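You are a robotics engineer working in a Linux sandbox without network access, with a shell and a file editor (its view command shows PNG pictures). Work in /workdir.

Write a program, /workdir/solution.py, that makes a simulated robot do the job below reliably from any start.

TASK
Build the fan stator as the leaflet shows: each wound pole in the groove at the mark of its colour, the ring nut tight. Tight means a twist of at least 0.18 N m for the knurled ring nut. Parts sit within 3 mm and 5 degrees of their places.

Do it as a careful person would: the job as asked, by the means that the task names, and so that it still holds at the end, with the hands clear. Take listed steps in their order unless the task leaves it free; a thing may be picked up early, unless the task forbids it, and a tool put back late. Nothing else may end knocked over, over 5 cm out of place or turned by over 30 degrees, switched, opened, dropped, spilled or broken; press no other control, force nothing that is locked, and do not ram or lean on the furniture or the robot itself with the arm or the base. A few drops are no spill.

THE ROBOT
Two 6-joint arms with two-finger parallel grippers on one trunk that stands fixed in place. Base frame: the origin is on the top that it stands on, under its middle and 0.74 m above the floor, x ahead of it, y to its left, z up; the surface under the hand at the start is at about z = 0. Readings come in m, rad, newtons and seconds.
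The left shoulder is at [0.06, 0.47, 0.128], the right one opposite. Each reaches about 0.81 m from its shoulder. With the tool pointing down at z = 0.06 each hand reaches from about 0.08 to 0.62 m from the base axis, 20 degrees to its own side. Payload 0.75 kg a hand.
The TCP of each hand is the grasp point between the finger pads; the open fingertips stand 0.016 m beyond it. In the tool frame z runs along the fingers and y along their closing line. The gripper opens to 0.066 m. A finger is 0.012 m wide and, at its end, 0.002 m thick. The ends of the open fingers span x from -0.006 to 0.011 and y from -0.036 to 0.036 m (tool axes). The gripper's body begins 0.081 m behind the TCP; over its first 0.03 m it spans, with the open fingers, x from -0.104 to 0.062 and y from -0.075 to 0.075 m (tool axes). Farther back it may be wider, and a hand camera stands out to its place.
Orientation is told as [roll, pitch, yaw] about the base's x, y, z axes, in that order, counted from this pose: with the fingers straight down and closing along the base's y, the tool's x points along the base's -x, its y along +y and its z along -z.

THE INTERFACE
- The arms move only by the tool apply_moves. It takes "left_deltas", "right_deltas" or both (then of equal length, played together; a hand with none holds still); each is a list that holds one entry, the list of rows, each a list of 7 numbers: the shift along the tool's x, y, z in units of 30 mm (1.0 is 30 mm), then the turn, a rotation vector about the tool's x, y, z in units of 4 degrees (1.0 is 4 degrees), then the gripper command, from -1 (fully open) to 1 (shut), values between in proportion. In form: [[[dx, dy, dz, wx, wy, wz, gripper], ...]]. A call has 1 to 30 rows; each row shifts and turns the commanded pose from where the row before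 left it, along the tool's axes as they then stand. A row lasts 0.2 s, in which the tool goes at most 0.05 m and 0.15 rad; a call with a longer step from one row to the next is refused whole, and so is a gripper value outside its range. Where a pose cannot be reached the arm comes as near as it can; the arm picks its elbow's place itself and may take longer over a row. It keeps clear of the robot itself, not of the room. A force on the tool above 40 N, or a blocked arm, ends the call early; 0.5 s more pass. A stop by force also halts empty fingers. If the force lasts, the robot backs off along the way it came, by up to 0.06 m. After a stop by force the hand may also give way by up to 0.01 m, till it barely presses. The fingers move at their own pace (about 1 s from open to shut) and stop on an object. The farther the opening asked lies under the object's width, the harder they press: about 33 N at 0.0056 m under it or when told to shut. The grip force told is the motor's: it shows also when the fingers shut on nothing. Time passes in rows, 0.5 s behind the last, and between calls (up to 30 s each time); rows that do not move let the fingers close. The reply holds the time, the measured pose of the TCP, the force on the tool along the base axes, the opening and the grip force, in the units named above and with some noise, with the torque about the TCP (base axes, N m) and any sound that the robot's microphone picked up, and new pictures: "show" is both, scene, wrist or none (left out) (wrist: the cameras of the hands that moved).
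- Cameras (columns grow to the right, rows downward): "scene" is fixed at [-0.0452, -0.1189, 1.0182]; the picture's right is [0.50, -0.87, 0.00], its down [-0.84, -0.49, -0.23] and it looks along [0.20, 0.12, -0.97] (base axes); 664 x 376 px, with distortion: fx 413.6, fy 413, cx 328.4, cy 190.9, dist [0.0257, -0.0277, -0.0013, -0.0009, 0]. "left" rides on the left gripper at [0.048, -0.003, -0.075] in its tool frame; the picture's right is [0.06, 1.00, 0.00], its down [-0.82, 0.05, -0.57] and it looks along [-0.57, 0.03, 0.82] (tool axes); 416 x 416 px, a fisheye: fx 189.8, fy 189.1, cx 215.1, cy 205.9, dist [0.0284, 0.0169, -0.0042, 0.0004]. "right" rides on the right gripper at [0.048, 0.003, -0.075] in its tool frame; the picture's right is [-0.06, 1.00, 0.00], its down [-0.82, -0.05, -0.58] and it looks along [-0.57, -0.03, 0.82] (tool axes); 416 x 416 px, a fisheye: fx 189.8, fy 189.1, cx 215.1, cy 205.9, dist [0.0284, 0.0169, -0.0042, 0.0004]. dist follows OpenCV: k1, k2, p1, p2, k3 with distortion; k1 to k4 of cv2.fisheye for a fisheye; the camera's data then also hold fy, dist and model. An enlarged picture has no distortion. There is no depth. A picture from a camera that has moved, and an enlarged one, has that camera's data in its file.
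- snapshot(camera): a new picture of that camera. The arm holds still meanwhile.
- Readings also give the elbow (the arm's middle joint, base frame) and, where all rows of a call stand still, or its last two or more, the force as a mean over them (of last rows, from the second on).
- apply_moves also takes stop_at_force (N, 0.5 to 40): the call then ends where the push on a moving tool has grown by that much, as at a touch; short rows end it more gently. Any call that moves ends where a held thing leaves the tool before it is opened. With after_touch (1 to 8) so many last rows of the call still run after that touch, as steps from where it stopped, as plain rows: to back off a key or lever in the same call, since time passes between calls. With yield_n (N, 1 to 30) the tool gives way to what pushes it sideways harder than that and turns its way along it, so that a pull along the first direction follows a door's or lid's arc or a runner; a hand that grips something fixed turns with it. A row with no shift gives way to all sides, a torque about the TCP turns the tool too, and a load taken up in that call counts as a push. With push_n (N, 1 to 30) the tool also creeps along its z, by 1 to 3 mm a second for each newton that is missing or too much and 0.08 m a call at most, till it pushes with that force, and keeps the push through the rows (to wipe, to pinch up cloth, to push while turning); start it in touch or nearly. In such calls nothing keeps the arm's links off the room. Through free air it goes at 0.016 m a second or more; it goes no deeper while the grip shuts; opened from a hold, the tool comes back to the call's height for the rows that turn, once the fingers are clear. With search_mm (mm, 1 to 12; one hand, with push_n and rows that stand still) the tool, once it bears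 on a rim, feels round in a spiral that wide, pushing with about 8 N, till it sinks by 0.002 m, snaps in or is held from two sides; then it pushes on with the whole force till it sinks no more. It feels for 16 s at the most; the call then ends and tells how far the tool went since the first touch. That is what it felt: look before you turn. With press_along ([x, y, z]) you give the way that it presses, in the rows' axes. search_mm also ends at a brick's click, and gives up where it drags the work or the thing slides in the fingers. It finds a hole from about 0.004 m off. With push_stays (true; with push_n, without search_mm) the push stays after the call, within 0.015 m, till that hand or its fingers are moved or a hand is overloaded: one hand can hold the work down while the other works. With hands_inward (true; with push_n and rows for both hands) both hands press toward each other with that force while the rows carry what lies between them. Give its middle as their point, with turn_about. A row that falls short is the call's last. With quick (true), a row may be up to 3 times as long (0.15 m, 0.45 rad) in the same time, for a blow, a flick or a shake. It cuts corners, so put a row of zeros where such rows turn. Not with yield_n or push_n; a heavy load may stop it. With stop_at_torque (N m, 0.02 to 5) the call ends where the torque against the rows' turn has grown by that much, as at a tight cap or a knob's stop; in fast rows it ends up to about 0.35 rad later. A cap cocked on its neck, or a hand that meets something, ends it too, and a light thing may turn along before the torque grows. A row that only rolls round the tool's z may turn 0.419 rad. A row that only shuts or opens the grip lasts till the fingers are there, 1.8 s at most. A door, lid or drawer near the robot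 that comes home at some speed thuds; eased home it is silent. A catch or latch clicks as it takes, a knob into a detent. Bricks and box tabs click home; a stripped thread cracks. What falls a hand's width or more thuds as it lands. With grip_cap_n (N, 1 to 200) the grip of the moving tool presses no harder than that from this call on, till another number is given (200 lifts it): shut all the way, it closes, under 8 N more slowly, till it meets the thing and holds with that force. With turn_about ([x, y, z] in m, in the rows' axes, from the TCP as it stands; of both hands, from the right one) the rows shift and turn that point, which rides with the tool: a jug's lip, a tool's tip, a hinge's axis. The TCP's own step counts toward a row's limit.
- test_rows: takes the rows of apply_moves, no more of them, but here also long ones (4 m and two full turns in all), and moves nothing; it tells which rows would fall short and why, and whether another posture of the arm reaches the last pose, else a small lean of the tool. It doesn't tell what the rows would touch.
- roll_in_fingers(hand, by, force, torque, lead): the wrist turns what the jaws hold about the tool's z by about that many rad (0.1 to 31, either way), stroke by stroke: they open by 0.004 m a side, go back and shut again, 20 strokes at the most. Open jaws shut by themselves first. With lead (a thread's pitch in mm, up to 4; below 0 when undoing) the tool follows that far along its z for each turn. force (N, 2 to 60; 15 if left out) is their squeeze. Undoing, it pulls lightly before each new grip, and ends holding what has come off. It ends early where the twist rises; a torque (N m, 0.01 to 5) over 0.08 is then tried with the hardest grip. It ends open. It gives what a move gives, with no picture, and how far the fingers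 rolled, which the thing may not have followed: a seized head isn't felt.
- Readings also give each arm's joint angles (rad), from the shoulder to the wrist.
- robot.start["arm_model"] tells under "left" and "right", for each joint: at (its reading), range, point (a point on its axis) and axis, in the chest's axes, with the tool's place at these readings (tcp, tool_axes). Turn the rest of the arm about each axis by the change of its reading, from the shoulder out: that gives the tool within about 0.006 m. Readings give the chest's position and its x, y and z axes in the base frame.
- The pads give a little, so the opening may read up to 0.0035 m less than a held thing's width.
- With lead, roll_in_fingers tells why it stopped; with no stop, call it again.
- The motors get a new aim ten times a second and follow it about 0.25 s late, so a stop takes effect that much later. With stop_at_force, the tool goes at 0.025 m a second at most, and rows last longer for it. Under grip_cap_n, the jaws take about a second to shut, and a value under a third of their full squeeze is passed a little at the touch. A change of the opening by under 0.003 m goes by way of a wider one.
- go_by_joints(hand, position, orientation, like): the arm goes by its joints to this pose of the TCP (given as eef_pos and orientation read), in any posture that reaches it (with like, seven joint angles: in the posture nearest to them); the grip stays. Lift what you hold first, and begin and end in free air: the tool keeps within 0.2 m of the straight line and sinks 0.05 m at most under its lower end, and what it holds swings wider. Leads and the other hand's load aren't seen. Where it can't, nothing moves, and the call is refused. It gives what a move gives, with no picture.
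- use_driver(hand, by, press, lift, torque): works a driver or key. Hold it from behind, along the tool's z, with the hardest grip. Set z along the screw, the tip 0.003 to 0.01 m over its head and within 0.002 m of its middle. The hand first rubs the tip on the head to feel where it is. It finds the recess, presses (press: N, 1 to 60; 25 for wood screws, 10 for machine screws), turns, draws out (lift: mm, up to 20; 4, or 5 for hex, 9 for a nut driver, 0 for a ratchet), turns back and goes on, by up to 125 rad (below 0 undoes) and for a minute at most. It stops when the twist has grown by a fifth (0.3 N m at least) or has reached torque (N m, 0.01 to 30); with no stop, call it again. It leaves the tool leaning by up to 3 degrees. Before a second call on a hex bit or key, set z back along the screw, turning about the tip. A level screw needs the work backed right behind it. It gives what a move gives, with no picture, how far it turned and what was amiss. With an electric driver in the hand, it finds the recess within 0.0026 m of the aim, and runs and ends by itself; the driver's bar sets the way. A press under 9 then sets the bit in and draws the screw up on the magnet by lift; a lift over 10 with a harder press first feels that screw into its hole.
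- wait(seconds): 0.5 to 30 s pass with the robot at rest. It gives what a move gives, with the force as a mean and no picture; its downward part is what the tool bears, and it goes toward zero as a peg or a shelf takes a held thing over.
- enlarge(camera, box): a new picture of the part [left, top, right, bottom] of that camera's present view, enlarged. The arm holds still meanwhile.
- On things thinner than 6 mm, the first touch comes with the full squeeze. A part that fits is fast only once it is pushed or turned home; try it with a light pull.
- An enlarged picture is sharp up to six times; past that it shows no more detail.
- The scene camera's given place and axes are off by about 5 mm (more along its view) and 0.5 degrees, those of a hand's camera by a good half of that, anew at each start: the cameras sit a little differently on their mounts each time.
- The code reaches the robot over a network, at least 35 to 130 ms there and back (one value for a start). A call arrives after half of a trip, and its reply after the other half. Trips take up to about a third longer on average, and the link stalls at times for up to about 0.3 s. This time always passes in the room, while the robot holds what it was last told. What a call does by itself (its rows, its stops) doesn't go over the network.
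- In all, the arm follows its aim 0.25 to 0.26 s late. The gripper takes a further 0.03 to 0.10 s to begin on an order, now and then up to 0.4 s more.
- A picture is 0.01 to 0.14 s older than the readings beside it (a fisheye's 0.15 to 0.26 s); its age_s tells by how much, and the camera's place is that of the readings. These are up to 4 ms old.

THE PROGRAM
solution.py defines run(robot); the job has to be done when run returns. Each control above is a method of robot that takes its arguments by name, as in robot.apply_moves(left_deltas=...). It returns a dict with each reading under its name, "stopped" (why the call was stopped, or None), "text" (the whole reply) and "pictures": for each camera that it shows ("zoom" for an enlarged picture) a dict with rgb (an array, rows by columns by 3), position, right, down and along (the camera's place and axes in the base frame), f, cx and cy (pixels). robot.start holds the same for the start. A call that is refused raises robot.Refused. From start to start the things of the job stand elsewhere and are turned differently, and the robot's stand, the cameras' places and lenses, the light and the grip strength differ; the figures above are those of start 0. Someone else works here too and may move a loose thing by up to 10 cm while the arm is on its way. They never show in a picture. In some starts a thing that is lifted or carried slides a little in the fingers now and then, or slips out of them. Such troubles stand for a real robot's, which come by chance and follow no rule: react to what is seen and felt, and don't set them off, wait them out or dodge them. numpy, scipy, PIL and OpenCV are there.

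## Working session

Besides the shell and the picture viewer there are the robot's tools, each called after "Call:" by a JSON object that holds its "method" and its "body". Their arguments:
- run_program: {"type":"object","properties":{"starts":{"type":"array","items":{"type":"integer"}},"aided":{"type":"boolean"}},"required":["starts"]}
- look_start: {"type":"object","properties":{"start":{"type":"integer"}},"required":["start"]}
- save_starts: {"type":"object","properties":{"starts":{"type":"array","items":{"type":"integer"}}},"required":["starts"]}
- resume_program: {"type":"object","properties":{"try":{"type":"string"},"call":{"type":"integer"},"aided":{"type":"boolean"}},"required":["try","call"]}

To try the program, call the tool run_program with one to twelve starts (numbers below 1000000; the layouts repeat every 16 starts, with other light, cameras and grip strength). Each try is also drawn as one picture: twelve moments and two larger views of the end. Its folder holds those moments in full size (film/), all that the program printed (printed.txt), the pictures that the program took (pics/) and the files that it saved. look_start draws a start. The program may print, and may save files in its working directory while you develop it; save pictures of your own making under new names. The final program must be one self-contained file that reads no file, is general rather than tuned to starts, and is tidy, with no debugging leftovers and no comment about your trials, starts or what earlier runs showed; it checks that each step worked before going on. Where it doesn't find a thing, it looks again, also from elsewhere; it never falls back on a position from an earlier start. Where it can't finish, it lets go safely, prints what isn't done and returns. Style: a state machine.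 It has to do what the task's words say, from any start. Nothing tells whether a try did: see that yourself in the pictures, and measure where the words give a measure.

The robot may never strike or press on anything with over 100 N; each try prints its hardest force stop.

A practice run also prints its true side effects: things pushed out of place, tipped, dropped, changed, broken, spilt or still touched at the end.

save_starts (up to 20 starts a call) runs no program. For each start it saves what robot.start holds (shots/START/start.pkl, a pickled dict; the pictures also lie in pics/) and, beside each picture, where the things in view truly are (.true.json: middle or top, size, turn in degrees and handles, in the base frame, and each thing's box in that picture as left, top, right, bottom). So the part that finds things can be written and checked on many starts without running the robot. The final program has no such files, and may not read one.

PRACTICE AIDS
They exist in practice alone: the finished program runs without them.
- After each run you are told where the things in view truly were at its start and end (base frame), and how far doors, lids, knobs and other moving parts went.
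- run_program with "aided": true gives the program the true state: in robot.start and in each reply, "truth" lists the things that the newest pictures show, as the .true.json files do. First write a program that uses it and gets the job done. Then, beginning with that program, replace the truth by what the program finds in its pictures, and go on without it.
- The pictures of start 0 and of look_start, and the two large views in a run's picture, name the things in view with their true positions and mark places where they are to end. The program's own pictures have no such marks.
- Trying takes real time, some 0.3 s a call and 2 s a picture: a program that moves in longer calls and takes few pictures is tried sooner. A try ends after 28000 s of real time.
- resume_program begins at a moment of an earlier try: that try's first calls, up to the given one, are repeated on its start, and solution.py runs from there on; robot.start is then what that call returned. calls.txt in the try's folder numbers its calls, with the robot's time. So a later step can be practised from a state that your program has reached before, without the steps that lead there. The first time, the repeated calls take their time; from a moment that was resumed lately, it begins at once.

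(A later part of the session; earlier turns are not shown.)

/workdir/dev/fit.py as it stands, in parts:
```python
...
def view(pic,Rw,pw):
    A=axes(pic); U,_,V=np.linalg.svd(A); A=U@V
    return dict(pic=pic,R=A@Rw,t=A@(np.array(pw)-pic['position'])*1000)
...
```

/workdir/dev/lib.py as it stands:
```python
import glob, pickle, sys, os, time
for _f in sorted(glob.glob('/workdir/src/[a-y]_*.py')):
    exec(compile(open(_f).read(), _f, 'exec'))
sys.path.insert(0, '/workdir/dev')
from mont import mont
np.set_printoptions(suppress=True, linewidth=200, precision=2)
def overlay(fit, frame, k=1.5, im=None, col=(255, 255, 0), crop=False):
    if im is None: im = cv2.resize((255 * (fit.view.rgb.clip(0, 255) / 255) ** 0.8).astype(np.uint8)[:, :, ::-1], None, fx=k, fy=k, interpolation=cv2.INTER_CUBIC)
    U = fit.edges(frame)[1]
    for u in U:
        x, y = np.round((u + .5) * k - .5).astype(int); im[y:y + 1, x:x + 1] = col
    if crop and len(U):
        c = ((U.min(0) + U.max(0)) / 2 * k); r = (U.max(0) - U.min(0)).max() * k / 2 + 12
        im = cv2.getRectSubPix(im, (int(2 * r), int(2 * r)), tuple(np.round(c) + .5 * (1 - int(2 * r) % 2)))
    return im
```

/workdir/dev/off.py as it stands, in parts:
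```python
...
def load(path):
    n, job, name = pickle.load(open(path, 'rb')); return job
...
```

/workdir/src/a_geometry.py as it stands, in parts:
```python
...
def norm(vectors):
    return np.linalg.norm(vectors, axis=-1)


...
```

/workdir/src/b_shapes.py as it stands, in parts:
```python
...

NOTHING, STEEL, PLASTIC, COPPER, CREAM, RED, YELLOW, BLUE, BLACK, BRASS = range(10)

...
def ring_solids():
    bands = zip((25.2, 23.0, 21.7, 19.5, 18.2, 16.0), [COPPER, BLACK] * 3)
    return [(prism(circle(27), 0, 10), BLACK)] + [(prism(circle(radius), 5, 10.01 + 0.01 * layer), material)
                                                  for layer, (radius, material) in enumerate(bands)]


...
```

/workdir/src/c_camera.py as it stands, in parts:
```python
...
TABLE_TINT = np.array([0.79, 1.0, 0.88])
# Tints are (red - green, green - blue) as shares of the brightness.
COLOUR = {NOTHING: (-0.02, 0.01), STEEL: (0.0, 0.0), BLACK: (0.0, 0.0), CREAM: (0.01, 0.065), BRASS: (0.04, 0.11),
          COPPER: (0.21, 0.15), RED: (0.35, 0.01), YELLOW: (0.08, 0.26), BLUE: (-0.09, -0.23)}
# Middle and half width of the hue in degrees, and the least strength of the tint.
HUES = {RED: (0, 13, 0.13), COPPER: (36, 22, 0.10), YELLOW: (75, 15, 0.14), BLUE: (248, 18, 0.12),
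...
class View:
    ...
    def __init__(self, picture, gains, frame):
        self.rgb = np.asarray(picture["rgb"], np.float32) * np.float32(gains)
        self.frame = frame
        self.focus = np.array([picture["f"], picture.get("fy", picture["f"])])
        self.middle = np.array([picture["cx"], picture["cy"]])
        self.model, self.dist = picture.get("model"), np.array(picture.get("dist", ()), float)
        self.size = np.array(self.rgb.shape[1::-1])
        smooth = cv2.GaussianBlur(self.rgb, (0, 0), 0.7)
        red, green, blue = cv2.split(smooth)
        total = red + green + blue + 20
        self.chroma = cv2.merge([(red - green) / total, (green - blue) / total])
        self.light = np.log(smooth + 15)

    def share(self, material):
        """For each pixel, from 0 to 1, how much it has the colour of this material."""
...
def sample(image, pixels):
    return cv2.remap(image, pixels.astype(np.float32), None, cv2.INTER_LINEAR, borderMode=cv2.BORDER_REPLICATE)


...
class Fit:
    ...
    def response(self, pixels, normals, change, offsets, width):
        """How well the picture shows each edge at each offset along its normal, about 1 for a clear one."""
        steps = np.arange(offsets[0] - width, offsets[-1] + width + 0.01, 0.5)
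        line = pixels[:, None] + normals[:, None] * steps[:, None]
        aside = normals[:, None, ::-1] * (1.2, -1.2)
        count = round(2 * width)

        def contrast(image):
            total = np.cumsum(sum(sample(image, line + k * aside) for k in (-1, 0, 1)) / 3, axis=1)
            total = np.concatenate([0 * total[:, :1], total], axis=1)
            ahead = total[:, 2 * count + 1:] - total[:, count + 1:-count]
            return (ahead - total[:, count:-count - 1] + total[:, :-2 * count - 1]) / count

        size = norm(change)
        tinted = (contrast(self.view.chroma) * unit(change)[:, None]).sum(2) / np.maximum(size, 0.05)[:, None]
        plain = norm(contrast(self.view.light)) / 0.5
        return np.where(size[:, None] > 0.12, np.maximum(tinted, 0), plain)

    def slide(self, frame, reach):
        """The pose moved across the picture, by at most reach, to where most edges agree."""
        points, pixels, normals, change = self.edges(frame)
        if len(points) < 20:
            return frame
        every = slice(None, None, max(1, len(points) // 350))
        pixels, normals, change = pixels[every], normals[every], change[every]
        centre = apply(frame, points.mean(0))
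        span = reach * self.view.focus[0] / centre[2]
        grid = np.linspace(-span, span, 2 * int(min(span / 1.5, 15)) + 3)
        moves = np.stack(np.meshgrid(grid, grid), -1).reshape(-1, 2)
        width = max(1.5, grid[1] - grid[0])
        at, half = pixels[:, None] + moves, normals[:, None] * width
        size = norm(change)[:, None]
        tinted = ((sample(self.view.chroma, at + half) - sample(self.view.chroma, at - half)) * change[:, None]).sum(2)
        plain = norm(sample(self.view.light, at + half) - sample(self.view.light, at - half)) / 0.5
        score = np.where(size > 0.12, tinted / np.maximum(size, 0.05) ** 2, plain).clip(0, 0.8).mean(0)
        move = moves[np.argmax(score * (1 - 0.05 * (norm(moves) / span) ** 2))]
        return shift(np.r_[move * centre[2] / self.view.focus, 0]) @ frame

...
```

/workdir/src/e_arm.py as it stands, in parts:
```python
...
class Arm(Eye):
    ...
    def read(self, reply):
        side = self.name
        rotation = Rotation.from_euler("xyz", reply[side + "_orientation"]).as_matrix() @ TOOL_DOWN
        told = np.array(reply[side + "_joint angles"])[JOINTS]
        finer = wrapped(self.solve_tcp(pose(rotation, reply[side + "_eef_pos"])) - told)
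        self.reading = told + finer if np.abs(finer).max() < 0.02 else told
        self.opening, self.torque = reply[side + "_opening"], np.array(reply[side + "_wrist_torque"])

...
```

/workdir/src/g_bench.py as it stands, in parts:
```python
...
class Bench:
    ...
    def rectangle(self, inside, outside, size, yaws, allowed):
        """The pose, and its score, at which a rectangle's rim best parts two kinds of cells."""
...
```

View /tmp/m.png

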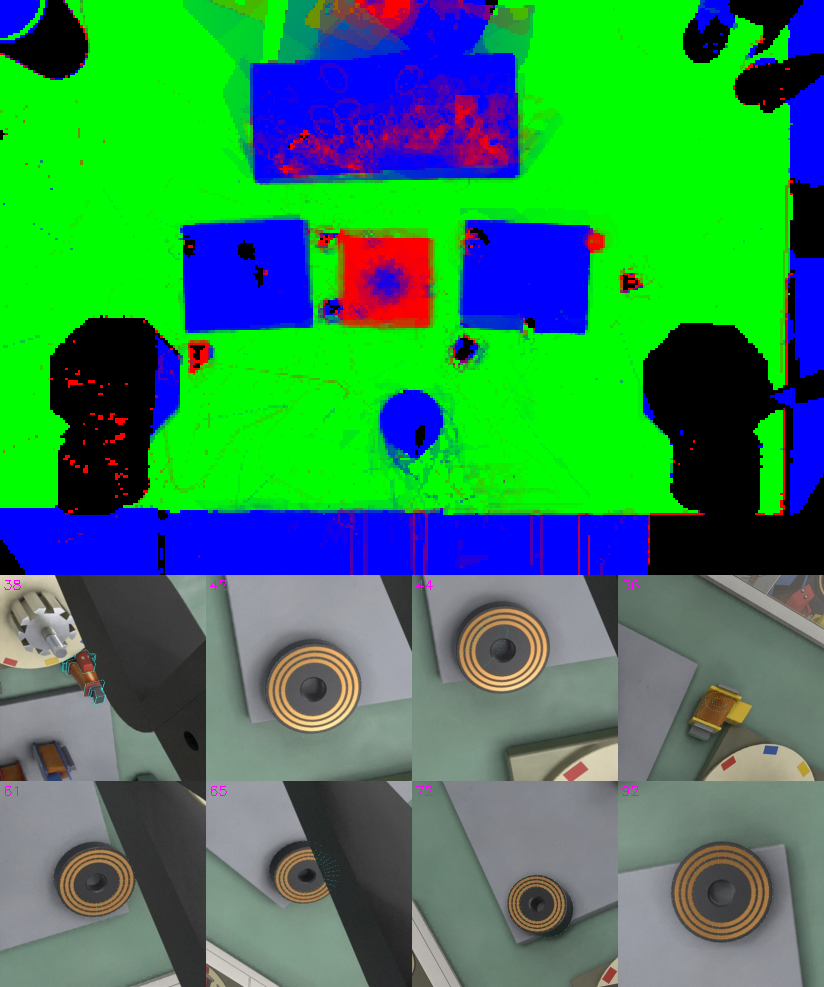

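```bash
cd /workdir; python3 - <<'E'
s=open('src/b_shapes.py').read()
s=s.replace("BLACK, BRASS = range(10)","BLACK, BRASS, TRACK = range(11)").replace("[COPPER, BLACK] * 3","[TRACK, BLACK] * 3")
open('src/b_shapes.py','w').write(s)
s=open('src/c_camera.py').read()
s=s.replace('''# Tints are (red - green, green - blue) as shares of the brightness.
COLOUR = {NOTHING: (-0.02, 0.01), STEEL: (0.0, 0.0), BLACK: (0.0, 0.0), CREAM: (0.01, 0.065), BRASS: (0.04, 0.11),
          COPPER: (0.21, 0.15), RED: (0.35, 0.01), YELLOW: (0.08, 0.26), BLUE: (-0.09, -0.23)}
''','''# Tints are red - green and green - blue, as shares of the brightness, and how much lighter than its ground it is.
COLOUR = {NOTHING: (-0.02, 0.01, 0), STEEL: (0, 0, 0), BLACK: (0, 0, 0), CREAM: (0.01, 0.065, 0), BRASS: (0.04, 0.11, 0),
          COPPER: (0.21, 0.15, 0), RED: (0.35, 0.01, 0), YELLOW: (0.08, 0.26, 0), BLUE: (-0.09, -0.23, 0),
          TRACK: (0.08, 0.06, 0.1)}
''')
s=s.replace('''        self.light = np.log(smooth + 15)
''','''        self.light = np.log(smooth + 15)
        self.tint = np.dstack([self.chroma, 0.2 * self.light[..., 0]])
''')
s=s.replace("contrast(self.view.chroma)","contrast(self.view.tint)").replace("sample(self.view.chroma, at + half) - sample(self.view.chroma, at - half)","sample(self.view.tint, at + half) - sample(self.view.tint, at - half)")
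open('src/c_camera.py','w').write(s)
E
cat > dev/t1.py <<'E'
from off import *
job=load('/workdir/runs/024_start0/end.pkl'); b=job.bench
seen = np.maximum(b.green + b.pale + b.olive, 1e-3)
green = (2 * b.green / seen - 1) * (seen > 1e-3); offset=b.GRID-b.hub[:3,3]
print(b.rectangle(-green, green, (0.12, 0.42), np.arange(-24, 25, 1.5) * DEG, (offset[..., 0] > 0.15) & (norm(offset) < 0.4)))
print(b.rectangle(-green, green, (0.19, 0.42), np.arange(-24, 25, 1.5) * DEG, (offset[..., 0] > 0.15) & (norm(offset) < 0.4)))
E
python3 dev/t1.py; cat dev/t_round.py; ls runs/024_start0/pics | head -5
```

```text
(array([[ 1.  , -0.03,  0.  ,  0.44],
       [ 0.03,  1.  ,  0.  ,  0.04],
       [ 0.  ,  0.  ,  1.  ,  0.  ],
       [ 0.  ,  0.  ,  0.  ,  1.  ]]), np.float32(0.44684))
(array([[ 1.  , -0.03,  0.  ,  0.48],
       [ 0.03,  1.  ,  0.  ,  0.05],
       [ 0.  ,  0.  ,  1.  ,  0.  ],
       [ 0.  ,  0.  ,  0.  ,  1.  ]]), np.float32(0.55626696))
from lib import *
from plot import plot
ims=[]; P={True:[],False:[]}
for r in sorted(glob.glob('/workdir/runs/016*')):
    for t,v in pickle.load(open(r+'/V.pkl','rb')):
        ring='conn' in t['name']; S=RING if ring else NUT; t0=time.time()
        f,s=find_round(v,S,np.array(t['centre'])); print(r[-7:],t['name'][:4],t['tilt'],'%.2f'%s,np.round((apply(f,S.centre)-t['centre'])*1e3,1),np.round(np.degrees(f[:2,2]),1),'%.2f'%(time.time()-t0))
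        ims.append(overlay(Fit(v,S),inverse(v.frame)@f,.8,crop=True))
        rs=np.arange(4,30 if ring else 17,.05); G=np.array([[heading(a)*q*MM+Z*(.01 if ring else .013) for q in rs] for a in np.arange(0,6.28,.05)])
        P[ring].append((rs,sample(v.rgb,v.project(apply(f,G)))[...,0].mean(0)))
mont(ims,8,size=210); a=cv2.imread('/tmp/m.png'); cv2.imwrite('/tmp/m.png',np.vstack([a,np.hstack([plot(P[k],'',a.shape[1]//2,300,line=True) for k in (True,False)])]))
000_left.json
000_left.png
000_right.json
000_right.png
000_scene.json
```

```bash
cd /workdir && ls -la . src dev && wc -l src/*.py
```

```text
.:
total 40
drwxr-xr-x  8 agent agent 4096 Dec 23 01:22 .
drwxr-xr-x 22 root  root  4096 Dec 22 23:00 ..
drwxr-xr-x  3 agent agent 4096 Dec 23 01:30 dev
drwxr-xr-x  2 agent agent 4096 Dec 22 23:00 pics
drwxr-xr-x 33 agent agent 4096 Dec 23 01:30 runs
drwxr-xr-x 18 agent agent 4096 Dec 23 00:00 shots
-rw-r--r--  1 agent agent   93 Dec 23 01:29 solution.py
drwxr-xr-x  2 agent agent 4096 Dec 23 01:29 src
drwxr-xr-x  3 agent agent 4096 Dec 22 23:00 start0

dev:
total 10996
drwxr-xr-x 3 agent agent     4096 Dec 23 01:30 .
drwxr-xr-x 8 agent agent     4096 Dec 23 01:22 ..
drwxr-xr-x 2 agent agent     4096 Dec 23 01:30 __pycache__
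-rw-r--r-- 1 agent agent      908 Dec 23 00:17 an1.py
-rw-r--r-- 1 agent agent     6568 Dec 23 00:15 base.py
-rw-r--r-- 1 agent agent     2260 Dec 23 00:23 cal1.py
-rw-r--r-- 1 agent agent     1779 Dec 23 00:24 cal2.py
-rw-r--r-- 1 agent agent      577 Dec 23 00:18 col1.py
-rw-r--r-- 1 agent agent      985 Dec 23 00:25 col2.py
-rw-r--r-- 1 agent agent     1005 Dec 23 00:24 data1.py
-rw-r--r-- 1 agent agent     1145 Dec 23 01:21 drawlay.py
-rw-r--r-- 1 agent agent     5230 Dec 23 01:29 drive.py
-rw-r--r-- 1 agent agent     4229 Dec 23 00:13 fit.py
-rw-r--r-- 1 agent agent     2536 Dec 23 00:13 fithub.py
-rw-r--r-- 1 agent agent     1217 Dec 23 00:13 fithub2.py
-rw-r--r-- 1 agent agent     3367 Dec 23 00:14 fitpole.py
-rw-r--r-- 1 agent agent     1156 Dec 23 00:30 harness.py
-rw-r--r-- 1 agent agent     1044 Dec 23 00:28 k1.py
-rw-r--r-- 1 agent agent     1645 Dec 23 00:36 k2.py
-rw-r--r-- 1 agent agent      744 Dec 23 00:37 k3.py
-rw-r--r-- 1 agent agent      416 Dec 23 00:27 layouts.py
-rw-r--r-- 1 agent agent      857 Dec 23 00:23 lib.py
-rw-r--r-- 1 agent agent     1424 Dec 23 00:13 m1.py
-rw-r--r-- 1 agent agent      834 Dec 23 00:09 mont.py
-rw-r--r-- 1 agent agent     1229 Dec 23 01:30 off.py
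-rw-r--r-- 1 agent agent     1308 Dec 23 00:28 plot.py
-rw-r--r-- 1 agent agent 11082748 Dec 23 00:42 state_x1.pkl
-rw-r--r-- 1 agent agent      458 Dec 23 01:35 t1.py
-rw-r--r-- 1 agent agent      837 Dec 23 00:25 t_pole.py
-rw-r--r-- 1 agent agent      913 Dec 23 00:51 t_round.py
-rw-r--r-- 1 agent agent      891 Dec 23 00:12 walls.py
-rw-r--r-- 1 agent agent     3661 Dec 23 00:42 x1.py
-rw-r--r-- 1 agent agent      985 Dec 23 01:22 x10.py
-rw-r--r-- 1 agent agent     2163 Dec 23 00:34 x2.py
-rw-r--r-- 1 agent agent     1313 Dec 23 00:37 x3.py
-rw-r--r-- 1 agent agent      784 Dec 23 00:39 x4.py
-rw-r--r-- 1 agent agent     1766 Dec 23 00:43 x5.py
-rw-r--r-- 1 agent agent      998 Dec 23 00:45 x6.py
-rw-r--r-- 1 agent agent     1989 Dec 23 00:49 x7.py
-rw-r--r-- 1 agent agent     3385 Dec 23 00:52 x8.py
-rw-r--r-- 1 agent agent     1185 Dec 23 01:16 x9.py

src:
total 92
drwxr-xr-x 2 agent agent  4096 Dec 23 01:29 .
drwxr-xr-x 8 agent agent  4096 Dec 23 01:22 ..
-rw-r--r-- 1 agent agent  1931 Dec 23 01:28 a_geometry.py
-rw-r--r-- 1 agent agent  8269 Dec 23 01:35 b_shapes.py
-rw-r--r-- 1 agent agent 11495 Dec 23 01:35 c_camera.py
-rw-r--r-- 1 agent agent  8781 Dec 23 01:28 d_finders.py
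-rw-r--r-- 1 agent agent 10875 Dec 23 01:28 e_arm.py
-rw-r--r-- 1 agent agent  1535 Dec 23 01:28 f_calibration.py
-rw-r--r-- 1 agent agent 10688 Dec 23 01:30 g_bench.py
-rw-r--r-- 1 agent agent  6916 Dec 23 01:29 h_lookout.py
-rw-r--r-- 1 agent agent  6266 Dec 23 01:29 m_job.py
   78 src/a_geometry.py
  160 src/b_shapes.py
  212 src/c_camera.py
  157 src/d_finders.py
  209 src/e_arm.py
   32 src/f_calibration.py
  199 src/g_bench.py
  133 src/h_lookout.py
  137 src/m_job.py
 1317 total
```

```bash
cd /workdir && cat src/a_geometry.py src/b_shapes.py
```

```text
import contextlib
import itertools

import cv2
import numpy as np
from scipy.optimize import least_squares
from scipy.spatial import ConvexHull
from scipy.spatial.transform import Rotation

MM = 0.001
DEG = np.pi / 180
X, Y, Z = np.eye(3)
TOOL_DOWN = np.diag([-1.0, 1.0, -1.0])


# ---------------------------------------------------------------- poses

def turn(vector):
    return cv2.Rodrigues(np.asarray(vector, float))[0]


def turn_vector(matrix):
    return Rotation.from_matrix(matrix).as_rotvec()


def pose(rotation=np.eye(3), position=(0, 0, 0)):
    out = np.eye(4)
    out[:3, :3], out[:3, 3] = rotation, position
    return out


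def shift(vector):
    return pose(position=vector)


def inverse(frame):
    return pose(frame[:3, :3].T, -frame[:3, :3].T @ frame[:3, 3])


def apply(frame, points):
    return np.asarray(points) @ frame[:3, :3].T + frame[:3, 3]


def nudged(frame, step, pivot=(0, 0, 0)):
    """The frame shifted by step[:3] and turned by step[3:] about its own point pivot."""
    rotation = turn(step[3:]) @ frame[:3, :3]
    return pose(rotation, apply(frame, pivot) + step[:3] - rotation @ pivot)


def difference(goal, frame, pivot=(0, 0, 0)):
    """The step for which nudged(frame, step, pivot) is the goal."""
    return np.r_[apply(goal, pivot) - apply(frame, pivot), turn_vector(goal[:3, :3] @ frame[:3, :3].T)]


def norm(vectors):
    return np.linalg.norm(vectors, axis=-1)


def unit(vectors):
    return vectors / np.maximum(norm(vectors), 1e-12)[..., None]


def heading(angle):
    return np.array([np.cos(angle), np.sin(angle), 0.0])


def wrapped(angle):
    return (angle + np.pi) % (2 * np.pi) - np.pi


def swing(start, end):
    """The smallest rotation that takes one direction to another."""
    axis = np.cross(start, end)
    return turn(unit(axis) * np.arctan2(norm(axis), start @ end))


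def tool_down(yaw, position):
    return pose(turn(Z * yaw) @ TOOL_DOWN, position)
# ---------------------------------------------------------------- shapes of the parts

NOTHING, STEEL, PLASTIC, COPPER, CREAM, RED, YELLOW, BLUE, BLACK, BRASS, TRACK = range(11)


class Shape:
    """A union of convex solids, each given by its corners in mm and its material."""

    def __init__(self, solids, spacing=0.8):
        planes, owners, edges = [], [], []
        for index, (corners, _) in enumerate(solids):
            hull = ConvexHull(np.asarray(corners, float))
            faces = np.unique(hull.equations.round(5), axis=0)
            planes.append(faces)
            owners += [index] * len(faces)
            for i, j in ((i, j) for i, near in enumerate(hull.neighbors) for j in near if i < j):
                first, second = hull.equations[[i, j], :3]
                if first @ second < 0.99999:
                    a, b = hull.points[np.intersect1d(hull.simplices[i], hull.simplices[j])]
                    count = max(1, round(norm(b - a) / spacing))
                    edges += [np.r_[(a + (b - a) * (k + 0.5) / count) * MM, unit(b - a), first, second, index]
                              for k in range(count)]
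        planes, edges = np.vstack(planes), np.array(edges)
        self.normals, self.offsets = planes[:, :3].astype(np.float32), planes[:, 3] * MM
        self.first_plane = np.searchsorted(owners, np.arange(len(solids)))
        self.materials = np.array([material for _, material in solids])
        self.solids = [np.asarray(corners, float) * MM for corners, _ in solids]
        self.corners = np.vstack(self.solids)
        self.centre = (self.corners.min(0) + self.corners.max(0)) / 2
        self.radius = norm(self.corners - self.centre).max()
        self.points, self.tangents, self.left, self.right = np.split(edges[:, :12], 4, axis=1)
        self.owners = edges[:, 12].astype(int)

    def cast(self, eye, directions):
        """Distance to the first solid along each ray from the eye, and that solid's number or -1."""
        slope = self.normals @ directions.T.astype(np.float32)
        slope[slope == 0] = 1e-9
        reach = -(self.normals @ eye + self.offsets).astype(np.float32)[:, None] / slope
        entries, exits = np.where(slope < 0, reach, 0), np.where(slope > 0, reach, 9)
        distance, solid = np.full(len(directions), 9.0), np.full(len(directions), -1)
        for index, (a, b) in enumerate(zip(self.first_plane, np.r_[self.first_plane[1:], len(slope)])):
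            entry = entries[a:b].max(0)
            hit = (entry < exits[a:b].min(0)) & (entry < distance)
            distance[hit], solid[hit] = entry[hit], index
        return distance, solid

    def gap(self, points):
        """How far points lie outside the shape at least; below zero inside it."""
        gaps = norm(points - self.centre) - self.radius
        near = gaps < 45 * MM
        if near.any():
            heights = points[near].astype(np.float32) @ self.normals.T + self.offsets.astype(np.float32)
            gaps[near] = np.maximum.reduceat(heights, self.first_plane, axis=1).min(1)
        return gaps

    def material_of(self, solid):
        return np.where(solid < 0, NOTHING, self.materials[solid])

    def outline(self, eye, wanted):
        """Edge points seen from the eye: place, direction across, material behind and ahead."""
        sight = unit(self.points - eye)
        front_left, front_right = (sight * self.left).sum(1) < 0, (sight * self.right).sum(1) < 0
        sharp = (self.left * self.right).sum(1) < 0.75
        across = np.cross(sight, self.tangents)
        chosen = wanted & ((front_left ^ front_right) | (front_left & front_right & sharp)) & (norm(across) > 0.2)
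        points, across, owners = self.points[chosen], unit(across[chosen]), self.owners[chosen]
        depth = norm(points - eye)
        (d0, s0), (d1, s1) = (self.cast(eye, unit(points + side * across - eye)) for side in (-0.15 * MM, 0.15 * MM))
        m0, m1 = self.material_of(s0), self.material_of(s1)
        seen = (np.minimum(d0, d1) > depth - 1.2 * MM) & ((s0 == owners) | (s1 == owners))
        crease = ((m0 == STEEL) | (m0 == BRASS)) & ((s0 == s1) | (np.abs(d0 - d1) > 3 * MM))
        keep = seen & ((m0 != m1) | crease)
        return points[keep], across[keep], m0[keep], m1[keep]


def prism(polygon, bottom, top):
    return np.array([(x, y, z) for z in (bottom, top) for x, y in polygon], float)


def mirrored(half):
    return list(half) + [(x, -y) for x, y in half]


def circle(radius, count=32):
    return [radius * heading(2 * np.pi * k / count)[:2] for k in range(count)]


def block(near, far, half_width, bottom, top, bevel=0.0):
    corners = prism(mirrored([(near, half_width), (far, half_width)]), bottom, top)
    inward = np.sign(corners.mean(0) - corners) * bevel
    return np.vstack([corners + inward * (1 - axis) for axis in (X, Y, Z)]) if bevel else corners


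def winding(x, half_width, bottom, top, radius):
    arc = [(radius * np.cos(a), radius * np.sin(a)) for a in np.linspace(0, np.pi / 2, 4)]
    return [(x, side * (half_width - radius + dy), z)
            for dy, dz in arc for side in (1, -1) for z in (top - radius + dz, bottom + radius - dz)]


# The hub's frame stands on the bench under the shaft; its x points at a red mark.
GROOVES = 9
PITCH = 2 * np.pi / GROOVES
MARKS = (RED, YELLOW, BLUE)
PLATE_TOP, DISC_TOP, HUB_TOP, SHAFT_TOP = 12 * MM, 18 * MM, 43 * MM, 68 * MM
MARK_RADIUS = 64.25 * MM


def hub_solids():
    corner = np.tan(PITCH / 2)
    flank = np.array([(20.15, 4.97, 0), (26.0, 3.11, 0), (26.0, 26.0 * corner, 0)])
    tooth = np.vstack([flank, flank[:2] * (1, -1, 1) @ turn(Z * PITCH).T])[:, :2]
    turns = [turn(Z * PITCH * k).T for k in range(GROOVES)]
    core = [(np.array([20.15, 20.15 * corner, 0]) @ t)[:2] for t in turns]
    return ([(prism(circle(69.05, 48), 12, 18), CREAM), (prism(core, 18, 43), STEEL),
             (np.vstack([prism(circle(5.95, 16), 43, 67), prism(circle(5.03, 16), 43, 68)]), STEEL)]
            + [(prism(tooth, 18, 43) @ t, STEEL) for t in turns]
            + [(block(59.7, 68.8, 7, 17.9, 18.1) @ t, MARKS[k % 3]) for k, t in enumerate(turns)])


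# A pole's frame is that of the hub turned to its groove and raised to the disc: x runs from dovetail to shoe.
def pole_solids():
    return [(prism(mirrored([(20.5, 4.5), (26.6, 2.45)]), 5, 25), STEEL),
            (block(26.6, 29.2, 5, 5, 25), STEEL),
            (block(29.2, 31.5, 8.9, 0, 29.6, 0.45), PLASTIC),
            (winding(31.5, 7.7, 2, 28, 2.5) + winding(52.2, 12.5, 2, 28, 2.5), COPPER),
            (block(52.2, 54.4, 14, 0, 29.6, 0.45), PLASTIC),
            (block(40.4, 54.4, 5.8, 27.8, 45, 0.45), PLASTIC),
            (prism(mirrored([(54.4, 17), (56.3, 17), (58.0, 9), (58.7, 2)]), 5, 25), STEEL)]


# The frames of ring and nut lie in the middle of their lower faces.
def ring_solids():
    bands = zip((25.2, 23.0, 21.7, 19.5, 18.2, 16.0), [TRACK, BLACK] * 3)
    return [(prism(circle(27), 0, 10), BLACK)] + [(prism(circle(radius), 5, 10.01 + 0.01 * layer), material)
                                                  for layer, (radius, material) in enumerate(bands)]


def nut_solids():
    section = [(6.2, 1), (7.2, 0), (13.9, 0), (13.9, 13), (7.2, 13), (6.2, 12)]
    return [([radius * heading((k + side) * 18 * DEG) + z * Z for radius, z in section for side in (0, 1)], BRASS)
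            for k in range(20)]


def finger_solids(opening):
    """Both fingers, in a frame between their tips."""
    corners = np.array([(-5.1, 0, 0), (5.1, 0.3, 0), (-5.1, 1.5, 0), (5.1, 1.5, 0), (-20.7, 4.5, -46), (20.7, 4.5, -46),
                        (-16.1, 15.4, -46), (16.1, 15.4, -46)]) + Y * opening / 2 / MM
    return [(corners * (1, side, 1), BLACK) for side in (1, -1)]


def slab(near, far, half_width, bottom, top):
    return Shape([(block(near, far, half_width, bottom, top), NOTHING)], 1e4)


HUB, POLE = Shape(hub_solids(), 1.5), Shape(pole_solids(), 0.7)
RING, NUT = Shape(ring_solids(), 4.0), Shape(nut_solids(), 2.0)
# A part goes by its telling colour.
SHAPES = {RED: POLE, YELLOW: POLE, BLUE: POLE, COPPER: RING, BRASS: NUT}
NAMES = {RED: "red pole", YELLOW: "yellow pole", BLUE: "blue pole", COPPER: "connection ring", BRASS: "ring nut"}
LEAFLET_STEPS = [RED] * 3 + [YELLOW] * 3 + [BLUE] * 3 + [COPPER, BRASS]
```

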